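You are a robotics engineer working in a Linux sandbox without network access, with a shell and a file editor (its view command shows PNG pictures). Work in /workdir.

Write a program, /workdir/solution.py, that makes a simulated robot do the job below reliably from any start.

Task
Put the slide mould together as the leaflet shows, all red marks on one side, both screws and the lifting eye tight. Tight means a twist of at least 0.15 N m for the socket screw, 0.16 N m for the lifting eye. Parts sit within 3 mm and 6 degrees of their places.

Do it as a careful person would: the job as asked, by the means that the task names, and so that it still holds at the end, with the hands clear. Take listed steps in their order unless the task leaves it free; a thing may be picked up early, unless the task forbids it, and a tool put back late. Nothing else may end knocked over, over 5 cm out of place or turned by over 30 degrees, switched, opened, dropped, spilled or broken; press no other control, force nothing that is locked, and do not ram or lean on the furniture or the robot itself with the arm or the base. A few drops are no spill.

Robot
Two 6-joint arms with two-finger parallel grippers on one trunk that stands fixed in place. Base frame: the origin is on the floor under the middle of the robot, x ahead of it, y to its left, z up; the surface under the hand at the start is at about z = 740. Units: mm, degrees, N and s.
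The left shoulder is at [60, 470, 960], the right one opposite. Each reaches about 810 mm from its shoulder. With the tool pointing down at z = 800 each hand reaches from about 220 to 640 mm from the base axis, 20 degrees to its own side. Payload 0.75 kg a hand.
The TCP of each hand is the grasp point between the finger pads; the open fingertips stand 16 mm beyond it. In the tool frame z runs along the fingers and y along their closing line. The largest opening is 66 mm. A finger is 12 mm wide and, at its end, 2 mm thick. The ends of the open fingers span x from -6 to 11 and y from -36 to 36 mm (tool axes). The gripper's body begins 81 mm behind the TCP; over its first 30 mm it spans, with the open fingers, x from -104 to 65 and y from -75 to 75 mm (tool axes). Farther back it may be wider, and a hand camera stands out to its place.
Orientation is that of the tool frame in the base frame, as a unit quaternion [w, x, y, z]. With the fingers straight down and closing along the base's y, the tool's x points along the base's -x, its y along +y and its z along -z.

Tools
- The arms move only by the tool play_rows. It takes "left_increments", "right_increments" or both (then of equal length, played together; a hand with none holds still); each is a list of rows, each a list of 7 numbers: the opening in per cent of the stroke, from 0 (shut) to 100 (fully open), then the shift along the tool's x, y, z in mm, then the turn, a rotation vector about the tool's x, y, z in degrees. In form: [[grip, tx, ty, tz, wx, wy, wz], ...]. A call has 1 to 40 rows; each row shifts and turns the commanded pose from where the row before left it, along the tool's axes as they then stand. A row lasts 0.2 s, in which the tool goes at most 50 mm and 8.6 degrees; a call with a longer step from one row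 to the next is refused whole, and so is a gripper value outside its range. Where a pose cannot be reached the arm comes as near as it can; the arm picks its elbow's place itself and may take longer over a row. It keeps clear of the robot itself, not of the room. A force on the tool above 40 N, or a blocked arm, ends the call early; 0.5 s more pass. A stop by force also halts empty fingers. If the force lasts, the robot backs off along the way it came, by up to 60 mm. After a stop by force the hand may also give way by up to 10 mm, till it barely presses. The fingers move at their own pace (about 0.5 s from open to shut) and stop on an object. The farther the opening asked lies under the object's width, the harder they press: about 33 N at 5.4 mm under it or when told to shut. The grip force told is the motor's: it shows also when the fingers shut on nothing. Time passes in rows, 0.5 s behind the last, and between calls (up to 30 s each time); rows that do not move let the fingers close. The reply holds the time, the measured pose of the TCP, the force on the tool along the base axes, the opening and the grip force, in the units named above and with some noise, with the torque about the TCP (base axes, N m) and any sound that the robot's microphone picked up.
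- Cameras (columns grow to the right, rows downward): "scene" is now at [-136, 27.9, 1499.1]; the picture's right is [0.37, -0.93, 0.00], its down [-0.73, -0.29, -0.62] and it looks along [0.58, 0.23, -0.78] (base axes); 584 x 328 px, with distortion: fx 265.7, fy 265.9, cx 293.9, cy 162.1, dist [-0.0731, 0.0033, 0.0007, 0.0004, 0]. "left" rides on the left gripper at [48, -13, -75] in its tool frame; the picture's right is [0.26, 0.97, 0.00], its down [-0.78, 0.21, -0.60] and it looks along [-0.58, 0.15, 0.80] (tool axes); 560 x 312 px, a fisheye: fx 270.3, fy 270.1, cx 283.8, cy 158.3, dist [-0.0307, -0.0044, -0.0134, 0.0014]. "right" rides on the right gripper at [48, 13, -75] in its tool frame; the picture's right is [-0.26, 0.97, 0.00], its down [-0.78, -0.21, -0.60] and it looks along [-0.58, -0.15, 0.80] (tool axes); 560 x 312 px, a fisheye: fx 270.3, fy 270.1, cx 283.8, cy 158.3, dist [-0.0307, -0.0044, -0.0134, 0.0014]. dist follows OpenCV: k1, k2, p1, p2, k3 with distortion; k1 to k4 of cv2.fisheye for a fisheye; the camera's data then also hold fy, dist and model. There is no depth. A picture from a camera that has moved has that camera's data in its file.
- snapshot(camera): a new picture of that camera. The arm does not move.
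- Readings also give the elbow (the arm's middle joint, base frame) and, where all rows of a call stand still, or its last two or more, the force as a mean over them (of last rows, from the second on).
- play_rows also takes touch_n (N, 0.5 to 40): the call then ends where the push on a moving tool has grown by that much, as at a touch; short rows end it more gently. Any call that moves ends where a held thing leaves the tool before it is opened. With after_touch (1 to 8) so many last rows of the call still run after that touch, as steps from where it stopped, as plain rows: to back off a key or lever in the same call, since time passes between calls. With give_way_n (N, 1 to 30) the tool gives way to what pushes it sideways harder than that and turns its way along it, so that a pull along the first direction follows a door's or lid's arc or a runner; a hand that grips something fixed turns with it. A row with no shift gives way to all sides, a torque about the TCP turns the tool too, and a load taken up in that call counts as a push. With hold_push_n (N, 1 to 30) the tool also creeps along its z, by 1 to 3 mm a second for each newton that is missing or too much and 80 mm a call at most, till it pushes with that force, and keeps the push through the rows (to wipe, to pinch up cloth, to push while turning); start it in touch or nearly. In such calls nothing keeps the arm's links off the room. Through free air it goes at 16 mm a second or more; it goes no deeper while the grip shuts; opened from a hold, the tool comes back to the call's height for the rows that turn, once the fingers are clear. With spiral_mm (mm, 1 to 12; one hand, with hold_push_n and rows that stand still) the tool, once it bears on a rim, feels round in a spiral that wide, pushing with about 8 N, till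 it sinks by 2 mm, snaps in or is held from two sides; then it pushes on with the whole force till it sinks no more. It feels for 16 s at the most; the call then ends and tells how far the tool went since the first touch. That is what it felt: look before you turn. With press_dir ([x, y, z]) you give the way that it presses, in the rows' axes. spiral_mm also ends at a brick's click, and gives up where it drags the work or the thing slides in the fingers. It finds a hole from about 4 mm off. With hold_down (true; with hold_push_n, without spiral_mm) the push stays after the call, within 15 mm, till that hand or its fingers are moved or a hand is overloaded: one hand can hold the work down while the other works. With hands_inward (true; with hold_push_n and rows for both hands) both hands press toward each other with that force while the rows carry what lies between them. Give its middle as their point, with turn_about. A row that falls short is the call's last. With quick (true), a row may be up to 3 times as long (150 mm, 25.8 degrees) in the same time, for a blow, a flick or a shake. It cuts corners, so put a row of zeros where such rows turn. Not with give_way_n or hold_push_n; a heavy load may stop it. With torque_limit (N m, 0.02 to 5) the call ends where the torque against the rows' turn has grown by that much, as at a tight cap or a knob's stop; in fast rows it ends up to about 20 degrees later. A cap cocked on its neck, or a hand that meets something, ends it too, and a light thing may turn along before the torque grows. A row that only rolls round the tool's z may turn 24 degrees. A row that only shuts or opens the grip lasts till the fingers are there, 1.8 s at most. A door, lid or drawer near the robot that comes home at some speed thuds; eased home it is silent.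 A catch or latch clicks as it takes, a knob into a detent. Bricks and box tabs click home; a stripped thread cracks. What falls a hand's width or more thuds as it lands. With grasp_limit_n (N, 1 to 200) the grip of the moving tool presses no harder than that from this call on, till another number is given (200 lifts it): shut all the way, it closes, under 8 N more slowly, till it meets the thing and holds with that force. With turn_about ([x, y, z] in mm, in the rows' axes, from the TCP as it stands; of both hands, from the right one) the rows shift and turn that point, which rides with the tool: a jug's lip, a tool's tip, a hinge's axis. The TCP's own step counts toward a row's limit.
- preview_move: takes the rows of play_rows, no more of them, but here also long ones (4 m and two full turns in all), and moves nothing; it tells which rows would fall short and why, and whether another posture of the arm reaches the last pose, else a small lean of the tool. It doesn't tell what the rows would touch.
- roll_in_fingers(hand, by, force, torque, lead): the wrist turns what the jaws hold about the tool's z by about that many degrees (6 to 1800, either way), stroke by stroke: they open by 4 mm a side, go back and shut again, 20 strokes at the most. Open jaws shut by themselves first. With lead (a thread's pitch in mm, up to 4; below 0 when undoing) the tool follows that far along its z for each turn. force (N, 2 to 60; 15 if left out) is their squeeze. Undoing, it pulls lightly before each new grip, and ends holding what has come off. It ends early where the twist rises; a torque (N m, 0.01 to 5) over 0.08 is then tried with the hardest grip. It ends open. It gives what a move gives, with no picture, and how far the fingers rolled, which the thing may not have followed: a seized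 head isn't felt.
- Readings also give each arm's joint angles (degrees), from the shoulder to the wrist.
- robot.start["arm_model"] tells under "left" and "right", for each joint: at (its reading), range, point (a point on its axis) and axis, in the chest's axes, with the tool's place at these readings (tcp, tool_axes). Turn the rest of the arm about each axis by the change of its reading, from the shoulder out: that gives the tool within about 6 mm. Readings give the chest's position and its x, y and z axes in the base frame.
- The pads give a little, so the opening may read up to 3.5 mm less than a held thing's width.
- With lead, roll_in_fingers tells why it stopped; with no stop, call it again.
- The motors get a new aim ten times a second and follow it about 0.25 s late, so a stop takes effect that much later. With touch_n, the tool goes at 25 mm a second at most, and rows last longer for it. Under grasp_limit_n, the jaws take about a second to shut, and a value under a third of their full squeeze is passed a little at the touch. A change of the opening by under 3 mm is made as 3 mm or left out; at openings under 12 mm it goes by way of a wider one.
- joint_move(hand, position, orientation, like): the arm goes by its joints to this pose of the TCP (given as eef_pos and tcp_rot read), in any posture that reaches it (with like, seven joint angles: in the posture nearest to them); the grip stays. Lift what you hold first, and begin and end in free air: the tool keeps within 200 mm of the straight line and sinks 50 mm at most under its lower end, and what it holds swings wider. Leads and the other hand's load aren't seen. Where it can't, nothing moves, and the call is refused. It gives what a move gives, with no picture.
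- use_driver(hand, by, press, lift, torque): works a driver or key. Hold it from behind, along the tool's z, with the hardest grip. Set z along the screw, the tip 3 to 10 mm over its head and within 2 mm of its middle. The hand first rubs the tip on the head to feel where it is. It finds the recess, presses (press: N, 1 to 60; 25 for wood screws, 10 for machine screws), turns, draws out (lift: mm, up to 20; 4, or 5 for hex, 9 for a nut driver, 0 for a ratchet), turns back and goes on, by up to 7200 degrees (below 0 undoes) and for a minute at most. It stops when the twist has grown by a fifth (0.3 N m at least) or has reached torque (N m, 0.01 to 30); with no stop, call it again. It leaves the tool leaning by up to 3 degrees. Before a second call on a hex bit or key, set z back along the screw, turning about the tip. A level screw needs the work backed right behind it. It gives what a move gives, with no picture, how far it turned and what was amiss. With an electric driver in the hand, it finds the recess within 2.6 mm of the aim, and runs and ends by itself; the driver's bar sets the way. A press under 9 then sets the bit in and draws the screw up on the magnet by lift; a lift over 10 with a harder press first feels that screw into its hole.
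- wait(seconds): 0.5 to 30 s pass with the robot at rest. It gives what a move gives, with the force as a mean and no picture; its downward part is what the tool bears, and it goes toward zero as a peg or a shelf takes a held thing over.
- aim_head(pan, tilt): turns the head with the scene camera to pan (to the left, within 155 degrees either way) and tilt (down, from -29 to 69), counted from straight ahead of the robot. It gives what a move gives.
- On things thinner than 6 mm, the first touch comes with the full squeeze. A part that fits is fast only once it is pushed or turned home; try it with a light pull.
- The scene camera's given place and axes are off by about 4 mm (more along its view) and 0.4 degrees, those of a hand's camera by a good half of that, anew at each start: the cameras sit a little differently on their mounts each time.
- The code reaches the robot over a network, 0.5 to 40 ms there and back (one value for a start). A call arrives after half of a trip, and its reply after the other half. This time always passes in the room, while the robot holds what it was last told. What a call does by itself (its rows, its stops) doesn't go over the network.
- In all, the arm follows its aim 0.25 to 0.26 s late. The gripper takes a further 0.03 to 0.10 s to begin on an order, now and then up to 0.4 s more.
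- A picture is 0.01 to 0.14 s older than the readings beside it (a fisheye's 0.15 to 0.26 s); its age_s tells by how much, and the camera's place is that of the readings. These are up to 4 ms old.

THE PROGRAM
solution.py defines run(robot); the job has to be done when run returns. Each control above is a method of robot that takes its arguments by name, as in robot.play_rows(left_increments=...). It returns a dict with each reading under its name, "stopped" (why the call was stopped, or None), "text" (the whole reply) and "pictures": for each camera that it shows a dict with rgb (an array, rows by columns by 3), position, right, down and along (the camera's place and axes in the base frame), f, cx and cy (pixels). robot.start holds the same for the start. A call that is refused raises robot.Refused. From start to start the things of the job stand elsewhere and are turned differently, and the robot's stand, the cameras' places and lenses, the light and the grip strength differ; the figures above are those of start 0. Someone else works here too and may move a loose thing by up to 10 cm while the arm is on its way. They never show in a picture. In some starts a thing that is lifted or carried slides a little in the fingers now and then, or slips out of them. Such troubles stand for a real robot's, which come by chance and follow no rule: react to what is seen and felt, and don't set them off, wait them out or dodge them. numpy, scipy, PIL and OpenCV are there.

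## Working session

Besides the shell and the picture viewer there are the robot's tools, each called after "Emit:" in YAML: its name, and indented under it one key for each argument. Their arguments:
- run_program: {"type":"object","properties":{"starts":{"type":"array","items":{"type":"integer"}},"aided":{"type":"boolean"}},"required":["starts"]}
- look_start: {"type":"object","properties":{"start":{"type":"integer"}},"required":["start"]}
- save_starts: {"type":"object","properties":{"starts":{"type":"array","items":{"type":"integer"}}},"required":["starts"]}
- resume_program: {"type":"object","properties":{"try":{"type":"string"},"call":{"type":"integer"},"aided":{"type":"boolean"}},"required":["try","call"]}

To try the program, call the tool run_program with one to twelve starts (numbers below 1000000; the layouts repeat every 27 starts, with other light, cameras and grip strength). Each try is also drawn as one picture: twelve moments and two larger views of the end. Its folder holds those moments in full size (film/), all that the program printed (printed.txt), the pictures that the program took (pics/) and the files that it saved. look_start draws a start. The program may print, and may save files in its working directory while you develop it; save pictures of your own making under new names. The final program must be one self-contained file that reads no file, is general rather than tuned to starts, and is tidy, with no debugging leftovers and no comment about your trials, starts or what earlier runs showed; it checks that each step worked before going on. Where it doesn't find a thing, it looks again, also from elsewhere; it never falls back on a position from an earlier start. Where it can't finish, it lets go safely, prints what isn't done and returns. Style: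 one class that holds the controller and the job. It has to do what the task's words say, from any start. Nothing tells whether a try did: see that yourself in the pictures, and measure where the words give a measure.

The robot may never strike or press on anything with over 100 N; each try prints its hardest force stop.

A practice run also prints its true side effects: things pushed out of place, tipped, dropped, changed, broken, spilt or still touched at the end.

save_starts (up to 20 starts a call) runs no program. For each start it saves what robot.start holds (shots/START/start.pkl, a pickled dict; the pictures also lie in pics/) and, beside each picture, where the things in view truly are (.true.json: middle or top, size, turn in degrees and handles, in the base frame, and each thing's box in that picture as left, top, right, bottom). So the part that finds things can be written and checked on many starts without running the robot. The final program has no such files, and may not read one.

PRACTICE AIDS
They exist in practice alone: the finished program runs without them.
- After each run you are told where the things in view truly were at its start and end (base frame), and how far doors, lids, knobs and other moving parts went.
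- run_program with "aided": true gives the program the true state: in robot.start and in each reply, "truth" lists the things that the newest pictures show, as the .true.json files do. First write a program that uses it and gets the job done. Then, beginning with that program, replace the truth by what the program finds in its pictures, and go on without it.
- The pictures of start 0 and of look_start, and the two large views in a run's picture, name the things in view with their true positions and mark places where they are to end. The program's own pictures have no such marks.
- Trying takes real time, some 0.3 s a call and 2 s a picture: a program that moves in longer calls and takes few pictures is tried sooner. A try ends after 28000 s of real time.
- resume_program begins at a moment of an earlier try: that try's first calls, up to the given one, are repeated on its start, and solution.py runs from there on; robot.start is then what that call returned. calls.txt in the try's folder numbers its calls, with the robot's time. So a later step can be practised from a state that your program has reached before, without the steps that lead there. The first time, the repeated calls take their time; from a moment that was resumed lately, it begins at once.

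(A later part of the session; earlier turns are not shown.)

```bash
cd /workdir; ls; wc -l src/*.py dev/*.py
```

```text
dev
old
pics
runs
shots
solution.py
src
start0
v
   195 src/a_geom.py
   153 src/b_shapes.py
   220 src/c_vision.py
   159 src/d_arm.py
   404 src/e_plan.py
   736 src/f_job.py
    14 dev/alltruth.py
     7 dev/build.py
    37 dev/bundle.py
    22 dev/c1.py
    20 dev/dbg.py
    37 dev/e1.py
    18 dev/fric.py
    76 dev/g_debug.py
    13 dev/k1.py
    17 dev/k2.py
     5 dev/lagv.py
    14 dev/lay.py
    17 dev/lib.py
    91 dev/lib0.py
     3 dev/load.py
    78 dev/mock.py
    12 dev/mont.py
    26 dev/p0.py
    28 dev/p1.py
     8 dev/p2.py
    21 dev/p3.py
    29 dev/p4.py
    15 dev/p5.py
    14 dev/sc.py
    11 dev/t1.py
    36 dev/t10.py
    37 dev/t11.py
     8 dev/t12.py
    74 dev/t13.py
     9 dev/t14.py
    12 dev/t15.py
    16 dev/t2.py
    12 dev/t3.py
    16 dev/t4.py
    14 dev/t5.py
    20 dev/t6.py
    28 dev/t7.py
    17 dev/t8.py
    23 dev/t9.py
     9 dev/tr.py
   178 dev/x_base.py
  3009 total
```

```bash
cd /workdir; cat src/a_geom.py src/b_shapes.py
```

```text
from types import SimpleNamespace as Record

import cv2
import numpy as np
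from scipy.interpolate import CubicSpline
from scipy.optimize import least_squares
from scipy.spatial import ConvexHull, cKDTree
from scipy.spatial.transform import Rotation

# ---------------------------------------------------------------- frames

X, Y, Z = np.eye(3)


def turn(vector):
    """Rotation matrix of a rotation vector in degrees."""
    return cv2.Rodrigues(np.radians(np.asarray(vector, float)))[0]


def turn_of(matrix):
    """Rotation vector, in degrees, of a rotation matrix or a frame."""
    return Rotation.from_matrix(matrix[:3, :3]).as_rotvec(degrees=True)


def frame(place=(0, 0, 0), axes=None):
    out = np.eye(4)
    out[:3, 3] = place
    if axes is not None:
        out[:3, :3] = axes
    return out


def flat(x, y, z, yaw=0.0):
    """An upright frame."""
    return frame((x, y, z), turn(Z * yaw))


def inverse(pose):
    return frame(-pose[:3, :3].T @ pose[:3, 3], pose[:3, :3].T)


def carry(pose, points):
    return np.asarray(points, float) @ pose[:3, :3].T + pose[:3, 3]


def moved(pose, step):
    """The frame after a shift (mm) and a turn (degrees) along its own axes."""
    return pose @ frame(step[:3], turn(step[3:]))


def pose_of(position, quaternion):
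    return frame(position, Rotation.from_quat([*quaternion[1:], quaternion[0]]).as_matrix())


def step_between(start, end):
    gap = inverse(start) @ end
    return np.r_[gap[:3, 3], turn_of(gap)]


def between(start, end, share):
    axes = start[:3, :3] @ turn(step_between(start, end)[3:] * share)
    return frame(start[:3, 3] + (end[:3, 3] - start[:3, 3]) * share, axes)


def shifted(pose, shift):
    return frame(pose[:3, 3] + shift, pose[:3, :3])


def raised(pose, height):
    return shifted(pose, Z * height)


def heading(vector):
    return float(np.degrees(np.arctan2(vector[1], vector[0])))


def yaw_of(pose):
    return heading(pose[:2, 0])


def ramp(value, low, high):
    return np.clip((value - low) / (high - low), 0, 1)


def unit(vector):
    return vector / (np.linalg.norm(vector, axis=-1, keepdims=True) + 1e-12)


def angle_between(a, b):
    return float(np.degrees(np.arccos(np.clip(unit(a) @ unit(b), -1, 1))))


# ---------------------------------------------------------------- shapes

def circle(x, y, radius, count=20):
    angles = np.arange(count) * 2 * np.pi / count
    return np.c_[x + radius * np.cos(angles), y + radius * np.sin(angles)]


def box(x0, x1, y0, y1):
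    return np.array([(x0, y0), (x1, y0), (x1, y1), (x0, y1)], float)


def lifted(outline, z):
    return np.c_[outline, np.full(len(outline), float(z))]


def solid_of(points):
    """The convex hull of points: its bounding planes (outward normal, offset), and points along its edges."""
    hull = ConvexHull(points)
    pairs = {tuple(sorted(pair)) for face in hull.simplices for pair in (face[:2], face[1:], face[::2])}
    rim = [np.linspace(points[a], points[b], int(np.linalg.norm(points[a] - points[b]) / 20) + 2) for a, b in pairs]
    return Record(planes=np.unique(hull.equations.round(4), axis=0), points=np.unique(np.vstack(rim), axis=0))


def blocked(eye, points, planes, margin):
    """Which sight lines from eye to the points pass through a convex solid grown by margin."""
    start = planes[:, :3] @ eye + planes[:, 3] - margin
    slope = (points - eye) @ planes[:, :3].T
    slope[np.abs(slope) < 1e-9] = 1e-9
    crossing = -start / slope
    enter = np.where(slope < 0, crossing, 0).max(1)
    leave = np.where(slope > 0, crossing, 1).min(1)
    return enter < leave


def new_shape(outline=None):
    """The edges by which a thing shows in a picture, and the convex solids by which it hides others.

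    An edge is a point, a tangent, the normals of both faces and a shade. A rod is an upright round
    surface: x, y, and radius and height at both ends. outline gives further edges for a place of the eye."""
    return Record(edges=np.zeros((0, 13)), rods=[], solids=[], outline=outline)


def add_line(shape, outline, z, kind='top', gap=5.0, shade=0):
    """Adds a closed counter-clockwise outline. shade: +1 if darker inside, -1 if lighter."""
    for a, b in zip(outline, np.roll(outline, -1, 0)):
        length = np.linalg.norm(b - a)
        count = max(1, int(round(length / gap)))
        along = np.r_[(b - a) / length, 0]
        side = np.cross(along, Z)
        faces = {'top': (Z, side), 'mark': (Z, Z), 'foot': (side, side), 'under': (-Z, side)}[kind]
        points = lifted(a + (b - a) * ((np.arange(count) + 0.5) / count)[:, None], z)
        rest = np.tile(np.r_[along, faces[0], faces[1], shade], (count, 1))
        shape.edges = np.vstack([shape.edges, np.c_[points, rest]])


def add_ring(shape, x, y, z, radius, kind='mark', shade=0):
    count = int(np.clip(3 * radius, 12, 30))
    add_line(shape, circle(x, y, radius / np.cos(np.pi / count), count), z, kind, 99, shade)


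def add_solid(shape, outline, z0, z1):
    shape.solids.append(solid_of(np.vstack([lifted(outline, z0), lifted(outline, z1)])))


def add_block(shape, outline, z0, z1, gap=5.0, solid=True):
    add_line(shape, outline, z1, 'top', gap)
    add_line(shape, outline, z0, 'foot', 2 * gap)
    if solid:
        add_solid(shape, outline, z0, z1)


def add_rod(shape, x, y, radius, z0, z1, top_radius=None, top=True, foot='foot'):
    top_radius = top_radius or radius
    shape.rods.append((x, y, radius, z0, top_radius, z1))
    shape.solids.append(solid_of(np.vstack([lifted(circle(x, y, radius, 12), z0),
                                             lifted(circle(x, y, top_radius, 12), z1)])))
    if top:
        add_ring(shape, x, y, z1, top_radius, 'top')
    if foot:
        add_ring(shape, x, y, z0, radius, foot)


def facing(shape, eye):
    """Points, tangents and shades of the edges that face an eye given in the shape's frame."""
    edges = shape.edges
    sight = unit(eye - edges[:, :3])
    front = np.maximum((sight * edges[:, 6:9]).sum(1), (sight * edges[:, 9:12]).sum(1)) > 0.12
    rows = [edges[front][:, [0, 1, 2, 3, 4, 5, 12]]]
    for x, y, r0, z0, r1, z1 in shape.rods:
        reach = np.hypot(eye[0] - x, eye[1] - y)
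        cosine = (r0 + (r1 - r0) * (eye[2] - z0) / (z1 - z0)) / max(reach, 1e-6)
        if abs(cosine) > 0.8:
            continue
        count = max(2, int((z1 - z0) / 2))
        share = ((np.arange(count) + 0.5) / count)[:, None]
        for sign in (-1, 1):
            angle = np.arctan2(eye[1] - y, eye[0] - x) + sign * np.arccos(cosine)
            a = np.array([x + r0 * np.cos(angle), y + r0 * np.sin(angle), z0])
            b = np.array([x + r1 * np.cos(angle), y + r1 * np.sin(angle), z1])
            rows.append(np.c_[a + (b - a) * share, np.tile(np.r_[unit(b - a), 0], (count, 1))])
    return np.vstack(rows + ([shape.outline(eye)] if shape.outline else []))


def finger_shape(opening):
    """Both fingers in the tool frame at a given opening; they show by their outline."""
    blade = [(8.17, 0, 15.6), (-1.85, 0, 15.85), (8.17, 1, 15.6), (-1.85, 1, 15.85),
             (19, 4.6, -42), (20, 25.5, -42), (-22.1, 5.5, -42), (-22.1, 20, -42)]
    knuckle = [(18.47 + 8.72 * np.cos(a), y, -50.1 + 9.27 * np.sin(a))
               for a in np.arange(24) * np.pi / 12 for y in (5, 25.3)]
    root = [(-22.1, 5.5, -42), (-22.1, 20, -42), (-33.7, 8.7, -75), (-33.7, 20, -75),
            (19, 25.5, -75), (19, 6, -75), (19, 25.5, -55), (19, 6, -55)]
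    pieces = [(np.array(piece) + (0.5, opening / 2, 0.25)) * (1, side, 1)
              for side in (1, -1) for piece in (blade, knuckle, root)]

    def outline(eye):
        ahead = unit(-eye)
        across = unit(np.cross(ahead, Y))
        rows = []
        for index in (0, 1, 3, 4):
            piece = pieces[index]
            image = (piece - eye) / ((piece - eye) @ ahead)[:, None]
            hull = piece[ConvexHull(np.c_[image @ across, image @ np.cross(ahead, across)]).vertices]
            for a, b in zip(hull, np.roll(hull, -1, 0)):
                count = max(1, int(np.linalg.norm(b - a) / 1.5))
                points = a + (b - a) * ((np.arange(count) + 0.5) / count)[:, None]
                keep = points[:, 0] > (17 if index in (1, 4) else -99)
                for other, solid in enumerate(shape.solids):
                    if other != index:
                        keep &= ~blocked(eye, eye + 4 * (points - eye), solid.planes, 0.7)
                rows.append(np.c_[points, np.tile(np.r_[unit(b - a), -1], (count, 1))][keep])
        return np.vstack(rows)

    shape = new_shape(outline)
    shape.solids = [solid_of(piece) for piece in pieces]
    return shape


def eye_shape(stem=11.0, collar=5.0, centre=33.0, major=14.1, minor=3.8, wide=10.0, thin=3.6):
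    """The lifting eye: stem along z from 0 up, ring in the x-z plane."""
    angles = np.radians(np.arange(-55, 236, 10))
    spine = np.c_[major * np.cos(angles), 0 * angles, centre + major * np.sin(angles)]
    along = np.c_[-np.sin(angles), 0 * angles, np.cos(angles)]

    def outline(eye):
        side = minor * unit(np.cross(along, eye - spine))
        return np.vstack([np.c_[spine + sign * side, along, np.zeros(len(side))] for sign in (-1, 1)])

    shape = new_shape(outline)
    add_rod(shape, 0, 0, thin, 0, stem, top=False, foot='under')
    add_rod(shape, 0, 0, wide, stem, stem + collar, foot='under')
    corners = 0.8 * minor * np.vstack([np.eye(3), -np.eye(3)])
    shape.solids += [solid_of(np.vstack([a + corners, b + corners])) for a, b in zip(spine[:-4:4], spine[4::4])]
    return shape


def sole(half, count=72):
    """A smooth closed outline, mirrored about x, through points from the toe to the heel."""
    half = np.array(half, float)
    points = np.vstack([half, (half * (1, -1))[-2::-1]])
    run = np.r_[0, np.cumsum(np.linalg.norm(np.diff(points, axis=0), axis=1))]
    return CubicSpline(run, points, bc_type='periodic')(np.arange(count) * run[-1] / count)


def plate_shape(height, pin_radius, screw_radius, solid=True):
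    shape = new_shape()
    add_block(shape, box(-115, 115, -60, 60), 0, height, solid=solid)
    for x, y in PIN_HOLES:
        add_ring(shape, x, y, height, pin_radius, shade=1)
    for x, y in SCREW_HOLES:
        add_ring(shape, x, y, height, screw_radius, shade=1)
    add_line(shape, box(-80, -40.2, -57.8, -50.1), height, 'mark', 3)
    return shape


def make_shapes():
    """Every part has its origin in the middle of its underside, and +x toward the toe."""
    shapes = {name: new_shape() for name in ('insert', 'core', 'rack', 'pin', 'screw', 'washer', 'size plug',
                                             'date plug', 'bush')}
    shapes['base'] = base = plate_shape(25, 5.9, 3.7)
    for x in (-20, 52):
        add_rod(base, x, 0, 2.9, 25, 31, top=False)

    shapes['cavity plate'] = cavity = plate_shape(26, 6.5, 4.2, solid=False)
    hollow = sole([(76, 0), (71.3, 15), (58, 25.9), (35, 30.6), (5, 27.9), (-25, 23.6), (-50, 23.5),
                   (-65, 20.5), (-74.2, 11), (-76, 0)])
    add_line(cavity, hollow, 26, 'mark', 99, 1)
    for outline in (box(-89, -76, -7.5, 7.5), box(76, 89, -7.5, 7.5)):
        add_line(cavity, outline, 26, 'mark', 2.5)
    x, y = np.abs(cavity.edges[:, :2].T)
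    cavity.edges = cavity.edges[(x < 70) | (x > 77) | (y > 8.5)]
    for side in (-1, 1):
        add_solid(cavity, box(-115, 115, 30.6, 60) * (1, side), 0, 26)
        add_solid(cavity, np.array([(-115, 23.6), (-25, 23.6), (20, 30.6), (-115, 31)]) * (1, side), 0, 26)
        add_solid(cavity, box(76, 115, -31, 31) * (side, 1), 0, 19)
        add_solid(cavity, box(89, 115, -31, 31) * (side, 1), 0, 26)

    shapes['top plate'] = top = plate_shape(12, 6.5, 4.25)
    add_ring(top, *BUSH_HOLE, 12, 6.25, shade=1)
    add_ring(top, *EYE_HOLE, 12, 3.8, shade=1)
    add_block(top, box(-17, 53, -28, 28), 12, 30)

    insert = shapes['insert']
    outline = sole([(75, 0), (70.1, 15), (58, 26.3), (35, 29.7), (5, 27.4), (-25, 22.7), (-50, 22.7),
                    (-65, 19.6), (-73.5, 11), (-75, 0)])
    add_line(insert, outline, 9, 'top', 99)
    add_line(insert, outline[::2], 0, 'foot', 99)
    for x, radius in ((-49, 9.2), (-20, 3.1), (18, 7.2), (52, 3.1)):
        add_ring(insert, x, 0, 9, radius, shade=1)
    add_solid(insert, outline[::3][outline[::3, 0] > -26], 0, 9)
    add_solid(insert, outline[::3][outline[::3, 0] < -15], 0, 9)

    core = shapes['core']
    outline = sole([(69.5, 0), (65, 13), (56, 20.2), (35, 23.5), (5, 21.3), (-25, 17.2), (-50, 16.6),
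                    (-61, 14.6), (-67.5, 8), (-69, 0)])
    add_line(core, outline, 9, 'top', 99)
    add_line(core, outline[::2], 0, 'foot', 99)
    core.edges = core.edges[np.abs(core.edges[:, 1]) > 7]
    first = len(core.edges)
    add_block(core, box(-88, 88, -6.4, 6.4), 2.5, 9, 2.5)
    core.edges = core.edges[(np.arange(len(core.edges)) < first) | (np.abs(core.edges[:, 0]) > 70)]
    dome = circle(0, 0, 1, 30) * (27, 20)
    add_line(core, dome + (19, 0), 9, 'foot', 99)
    add_solid(core, outline[::3][outline[::3, 0] > -26], 0, 9)
    add_solid(core, outline[::3][outline[::3, 0] < -15], 0, 9)
    core.solids.append(solid_of(np.vstack([lifted(dome[::3] * np.sqrt(1 - u * u) + (19, 0), 9 + 18 * u)
                                            for u in (0, 0.4, 0.7, 0.97)])))

    rack = shapes['rack']
    add_block(rack, box(-105, 105, -80, 80), 0, 22, 6)
    add_ring(rack, 25, 0, 22, 6.25, shade=1)
    add_ring(rack, 75, 0, 22, 4.15, shade=1)
    for x in (-75, -25):
        add_block(rack, box(x - 3.5, x + 3.5, -72, -32), 22, 30, 4)

    add_rod(shapes['pin'], 0, 0, 5.95, 0, 56, top=False, foot=None)
    add_rod(shapes['pin'], 0, 0, 5.95, 56, 63, 3.5, foot=None)
    add_rod(shapes['screw'], 0, 0, 3.95, 0, 45, top=False)
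    add_rod(shapes['screw'], 0, 0, 6.4, 45, 53)
    add_rod(shapes['washer'], 0, 0, 8, 0, 1.6, foot=None)
    shapes['washer'].rods.clear()
    add_ring(shapes['washer'], 0, 0, 1.6, 4.3)
    add_rod(shapes['size plug'], 0, 0, 8.95, 0, 10)
    add_rod(shapes['date plug'], 0, 0, 6.95, 0, 10)
    add_rod(shapes['bush'], 0, 0, 5.95, 0, 11, top=False)
    add_rod(shapes['bush'], 0, 0, 11.95, 11, 25.5)
    shapes['eye'] = eye_shape()
    return shapes


TABLE = 740.0
PIN_HOLES = [(-100, -43), (-100, 43), (100, -43), (100, 43)]
SCREW_HOLES = [(0, -46), (0, 46)]
BUSH_HOLE, EYE_HOLE = (-45, 0), (85, 0)
SHAPES = make_shapes()
```

```bash
cd /workdir; cat src/c_vision.py
```

```text
# ---------------------------------------------------------------- pictures

def slopes_of(image):
    return [cv2.Sobel(image, cv2.CV_32F, 1 - axis, axis, scale=0.125) for axis in (0, 1)]


def new_view(data):
    """A picture with its camera. screens are things, in the camera's frame, that hide what lies behind them."""
    rgb = np.asarray(data['rgb']).astype(np.float32) + 8
    axes = Rotation.from_matrix(np.array([data['right'], data['down'], data['along']], float).T).as_matrix()
    logs = np.log(cv2.GaussianBlur(rgb, (0, 0), 0.6))
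    warmth, redness, level = logs[..., 0] - logs[..., 2], logs[..., 0] - logs[..., 1], logs.mean(2)
    wood = (warmth > 0.35) & (warmth < 0.85) & (redness < 0.4)
    usual = [np.median(layer[wood]) if wood.mean() > 0.02 else other
             for layer, other in ((warmth, 0.6), (redness, 0.22), (level, np.median(level)))]
    grey, red = ramp(warmth, usual[0] - 0.2, usual[0] - 0.4), ramp(redness, usual[1] + 0.1, usual[1] + 0.22)
    light = ramp(level, usual[2] - 0.3, usual[2] - 0.05)
    yellow = ramp(warmth, usual[0] + 0.2, usual[0] + 0.36) * (1 - red) * light
    dark = np.maximum(grey * (1 - light), ramp(level, usual[2] - 0.22, usual[2] - 0.42) * (1 - red))
    return Record(data=data, pose=frame(data['position'], axes), fisheye=data['model'] == 'fisheye', screens=[],
                  size=level.shape, maps=None,
                  slopes=slopes_of(cv2.GaussianBlur(np.sqrt(rgb) * 12, (0, 0), 0.7)),
                  tint_slopes=slopes_of(np.dstack([warmth * 120] * 3)),
                  colours={'grey': grey, 'light': grey * light, 'dark': dark, 'red': red,
                           'yellow': yellow, 'white': grey * ramp(level, usual[2] + 0.1, usual[2] + 0.25),
                           'any': np.max([grey, dark, red, yellow], 0)})


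def new_body(shape, pose):
    return Record(shape=shape, pose=pose)


def project(view, points):
    """Pixels of points in the camera's frame."""
    data, k = view.data, view.data['dist']
    x, y, z = points[..., 0], points[..., 1], points[..., 2]
    if view.fisheye:
        radius = np.hypot(x, y) + 1e-9
        angle = np.arctan2(radius, z)
        t = np.minimum(angle, 1.2) ** 2
        scale = angle * (1 + t * (k[0] + t * (k[1] + t * (k[2] + t * k[3])))) / radius
        u, v = x * scale, y * scale
    else:
        x, y = x / np.maximum(z, 1), y / np.maximum(z, 1)
        t = np.minimum(x * x + y * y, 3)
        scale = 1 + t * (k[0] + t * (k[1] + t * k[4]))
        u = x * scale + 2 * k[2] * x * y + k[3] * (t + 2 * x * x)
        v = y * scale + 2 * k[3] * x * y + k[2] * (t + 2 * y * y)
    return np.stack([u * data['f'] + data['cx'], v * data['fy'] + data['cy']], -1)


def in_picture(view, pixels, border=3):
    u, v = pixels[..., 0], pixels[..., 1]
    good = (u > border) & (u < view.size[1] - 1 - border) & (v > border) & (v < view.size[0] - 1 - border)
    if view.fisheye:
        good &= np.hypot(u - view.data['cx'], v - view.data['cy']) < 0.95 * view.data['f']
    return good


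def screens_in(view):
    return [new_body(screen.shape, view.pose @ screen.pose) for screen in view.screens]


def uncovered(view, bodies):
    """A picture that is 1 where none of the bodies or screens shows, and 0 elsewhere."""
    mask = np.zeros(view.size, np.uint8)
    for body in list(bodies) + screens_in(view):
        local = inverse(view.pose) @ body.pose
        for solid in body.shape.solids:
            points = carry(local, solid.points)
            if (points[:, 2] > 0).any():
                pixels = project(view, points[points[:, 2] > 0]).round().astype(np.int32)
                cv2.fillConvexPoly(mask, cv2.convexHull(pixels), 1)
    return (1 - cv2.dilate(mask, np.ones((5, 5)))).astype(np.float32)


def sample(view, image, points):
    """An image's values at a grid of points in the base frame; 0 outside the picture."""
    pixels = project(view, carry(inverse(view.pose), points)).astype(np.float32)
    return cv2.remap(image, pixels[..., 0], pixels[..., 1], cv2.INTER_LINEAR) * in_picture(view, pixels, 1)


def grid(xs, ys, z):
    return np.stack([*np.meshgrid(xs, ys, indexing='ij'), np.full((len(xs), len(ys)), float(z))], -1)


def spot(view, marks, area, yaws, pitch, known, count=4):
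    """The upright frames on the table, within area (x0, x1, y0, y1), where a pattern of colours fits best.

    marks are groups of a colour, a weight and points; known bodies count for nothing. Gives (score, frame)."""
    pad = int(max(np.hypot(*points[:, :2].T).max() for _, _, points in marks) / pitch) + 1
    xs, ys = (low + pitch * np.arange(-pad, int((high - low) / pitch) + 1 + pad) for low, high in (area[:2], area[2:]))
    rows, columns = len(xs) - 2 * pad, len(ys) - 2 * pad
    clear, layers, found = uncovered(view, known), {}, []
    for yaw in yaws:
        score = np.zeros((rows, columns), np.float32)
        for colour, weight, points in marks:
            cells = np.round(carry(flat(0, 0, 0, yaw), points) / (pitch, pitch, 4)).astype(int) + (pad, pad, 0)
            total = np.zeros_like(score)
            for i, j, level in cells:
                if (colour, level) not in layers:
                    layers[colour, level] = sample(view, view.colours[colour] * clear, grid(xs, ys, TABLE + 4 * level))
                total += layers[colour, level][i:i + rows, j:j + columns]
            score += total * (weight / len(cells))
        peaks = np.flatnonzero(score >= cv2.dilate(score, np.ones((7, 7))))
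        for index in peaks[np.argsort(-score.flat[peaks])[:count]]:
            found.append((float(score.flat[index]), xs[pad + index // columns], ys[pad + index % columns], yaw))
    best = []
    for score, x, y, yaw in sorted(found, reverse=True):
        pose = flat(x, y, TABLE, yaw)
        if len(best) < count and all(np.linalg.norm(pose[:3, 3] - other[:3, 3]) > 12
                                     or angle_between(pose[:3, 0], other[:3, 0]) > 35 for _, other in best):
            best.append((score, pose))
    return best


def visible(view, body, bodies):
    """The edges of a body that the picture shows."""
    edges = facing(body.shape, carry(inverse(body.pose), view.pose[:3, 3]))
    edges = edges[in_picture(view, project(view, carry(inverse(view.pose) @ body.pose, edges[:, :3])))]
    points = carry(body.pose, edges[:, :3])
    good = np.ones(len(edges), bool)
    for others, margin in ((bodies, 0), (screens_in(view), 0.9)):
        for other in others:
            back = inverse(other.pose)
            eye, there = carry(back, view.pose[:3, 3]), carry(back, points)
            there = there + 0.8 * unit(eye - there)
            for solid in other.shape.solids:
                good &= ~blocked(eye, there, solid.planes, -0.35 if other is body else margin)
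    return edges[good]


def trace(view, pose, edges):
    """Camera-frame points, pixels and unit normals in the picture of a body's edges."""
    local = inverse(view.pose) @ pose
    points = carry(local, edges[:, :3])
    pixels = project(view, points)
    along = unit(project(view, points + 0.1 * edges[:, 3:6] @ local[:3, :3].T) - pixels)
    return points, pixels, np.c_[-along[:, 1], along[:, 0]]


def match(slopes, pixels, normals, shades, width):
    """Offset along each normal, and strength (0 to 1), of the best edge within about width pixels."""
    reach = int(np.ceil(2 * width + 1.5))
    steps = np.arange(-reach, reach + 0.1, 0.5)
    line = (pixels[:, None] + steps[:, None] * normals[:, None]).astype(np.float32)
    gx, gy = (cv2.remap(s, line[..., 0], line[..., 1], cv2.INTER_CUBIC) for s in slopes)
    nx, ny = normals[:, 0, None, None], normals[:, 1, None, None]
    across, along = gx * nx + gy * ny, gy * nx - gx * ny
    power = np.sqrt((across ** 2).mean(2))
    strength = np.clip(power - 0.8 * np.sqrt((along ** 2).mean(2)) - 0.8, 0, None)
    strength = strength / (strength + 2.5) * (across.sum(2) * shades[:, None] >= 0)
    left, middle, right = power[:, :-2], power[:, 1:-1], power[:, 2:]
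    peak = (middle > left) & (middle >= right)
    offsets = steps[1:-1] + 0.25 * (right - left) / np.maximum(2 * middle - left - right, 1e-6) * peak
    strength = strength[:, 1:-1] * peak
    best = (strength * np.exp(-0.5 * (offsets / width) ** 2)).argmax(1)
    rows = np.arange(len(best))
    return offsets[rows, best], strength[rows, best]


def fit(view, bodies, origin, spread, doubt, others=(), tinted=False):
    """Moves bodies, as one, till their edges agree with the picture; they may be off by about doubt (mm).

    spread (mm, degrees) bounds the move along the axes of origin, a frame that goes with them. Gives where
    origin then is, the share of edges found (in all, and for each body) and how firmly they hold it there."""
    spread = np.array(spread, float)
    free = spread > 0
    distance = np.mean([np.linalg.norm(body.pose[:3, 3] - view.pose[:3, 3]) for body in bodies])
    first = np.clip(doubt * view.data['f'] / distance, 1.2, 16)
    widths = np.r_[np.geomspace(first, 0.8, int(4 + 2.5 * np.log(first))), 0.8]
    places = [inverse(origin) @ body.pose for body in bodies]
    total = np.zeros(6)
    for index, width in enumerate(widths):
        now = [new_body(body.shape, origin @ place) for body, place in zip(bodies, places)]
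        if index % 4 == 0:
            edges = [visible(view, body, now + list(others)) for body in now]
        firmness, pull, scores = np.zeros((6, 6)), np.zeros(6), []
        for body, place, rows in zip(now, places, edges):
            if not len(rows):
                scores.append(0.0)
                continue
            points, pixels, normals = trace(view, body.pose, rows)
            offsets, strength = match(view.tint_slopes if tinted else view.slopes, pixels, normals, rows[:, 6], width)
            near = max(0.8, 0.45 * view.data['f'] / distance)
            scores.append(float(np.mean(np.minimum(1, 2 * strength) * np.exp(-0.5 * (offsets / near) ** 2))))
            weights = strength / (1 + (offsets / (0.7 * width)) ** 2) ** 2 / (0.8 * width + 0.2) ** 2
            gain = np.stack([((project(view, points + 0.05 * axis) - pixels) * normals).sum(1) / 0.05
                             for axis in np.eye(3)], 1) @ view.pose[:3, :3].T @ origin[:3, :3]
            slope = np.c_[gain, np.radians(np.cross(carry(place, rows[:, :3]), gain))] * free
            firmness += slope.T @ (slope * weights[:, None])
            pull += slope.T @ (weights * offsets)
        prior = np.diag(1 / np.where(free, spread, 1) ** 2)
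        step = np.linalg.solve(firmness + prior, pull - prior @ total) * free
        total += step
        origin = moved(origin, step)
    seen = [len(rows) for rows in edges]
    return Record(pose=origin, score=np.dot(scores, seen) / max(10, sum(seen)), scores=scores, seen=seen,
                  firmness=firmness)


def marks_of(shape, colour, rest):
    """Points within a resting shape, which should show its colour, and beside it, which should show the table."""
    def within(cloud):
        local = carry(inverse(rest), cloud)
        return np.any([(local @ s.planes[:, :3].T + s.planes[:, 3]).max(1) < 0 for s in shape.solids], 0)

    points = carry(rest, np.vstack([solid.points for solid in shape.solids]))
    size = np.ptp(points, axis=0)
    cloud = np.random.default_rng(0).uniform(points.min(0) - (10, 10, 0), points.max(0) + (10, 10, 0), (9000, 3))
    inside = within(cloud)
    depth = cKDTree(cloud[~inside]).query(cloud)[0]
    sure = depth > min(5, 0.55 * depth.max())
    if size[0] > 100:
        sure &= ~within(cloud + 4 * Z)
    gap = cKDTree(cloud[inside, :2]).query(cloud[:, :2])[0]
    count = int(np.clip(np.linalg.norm(size) / 2, 30, 90))
    return [(colour, 1.0, cloud[sure][:count]), ('any', -1.0, cloud[(gap > 6) & (gap < 14)][:count])]
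```

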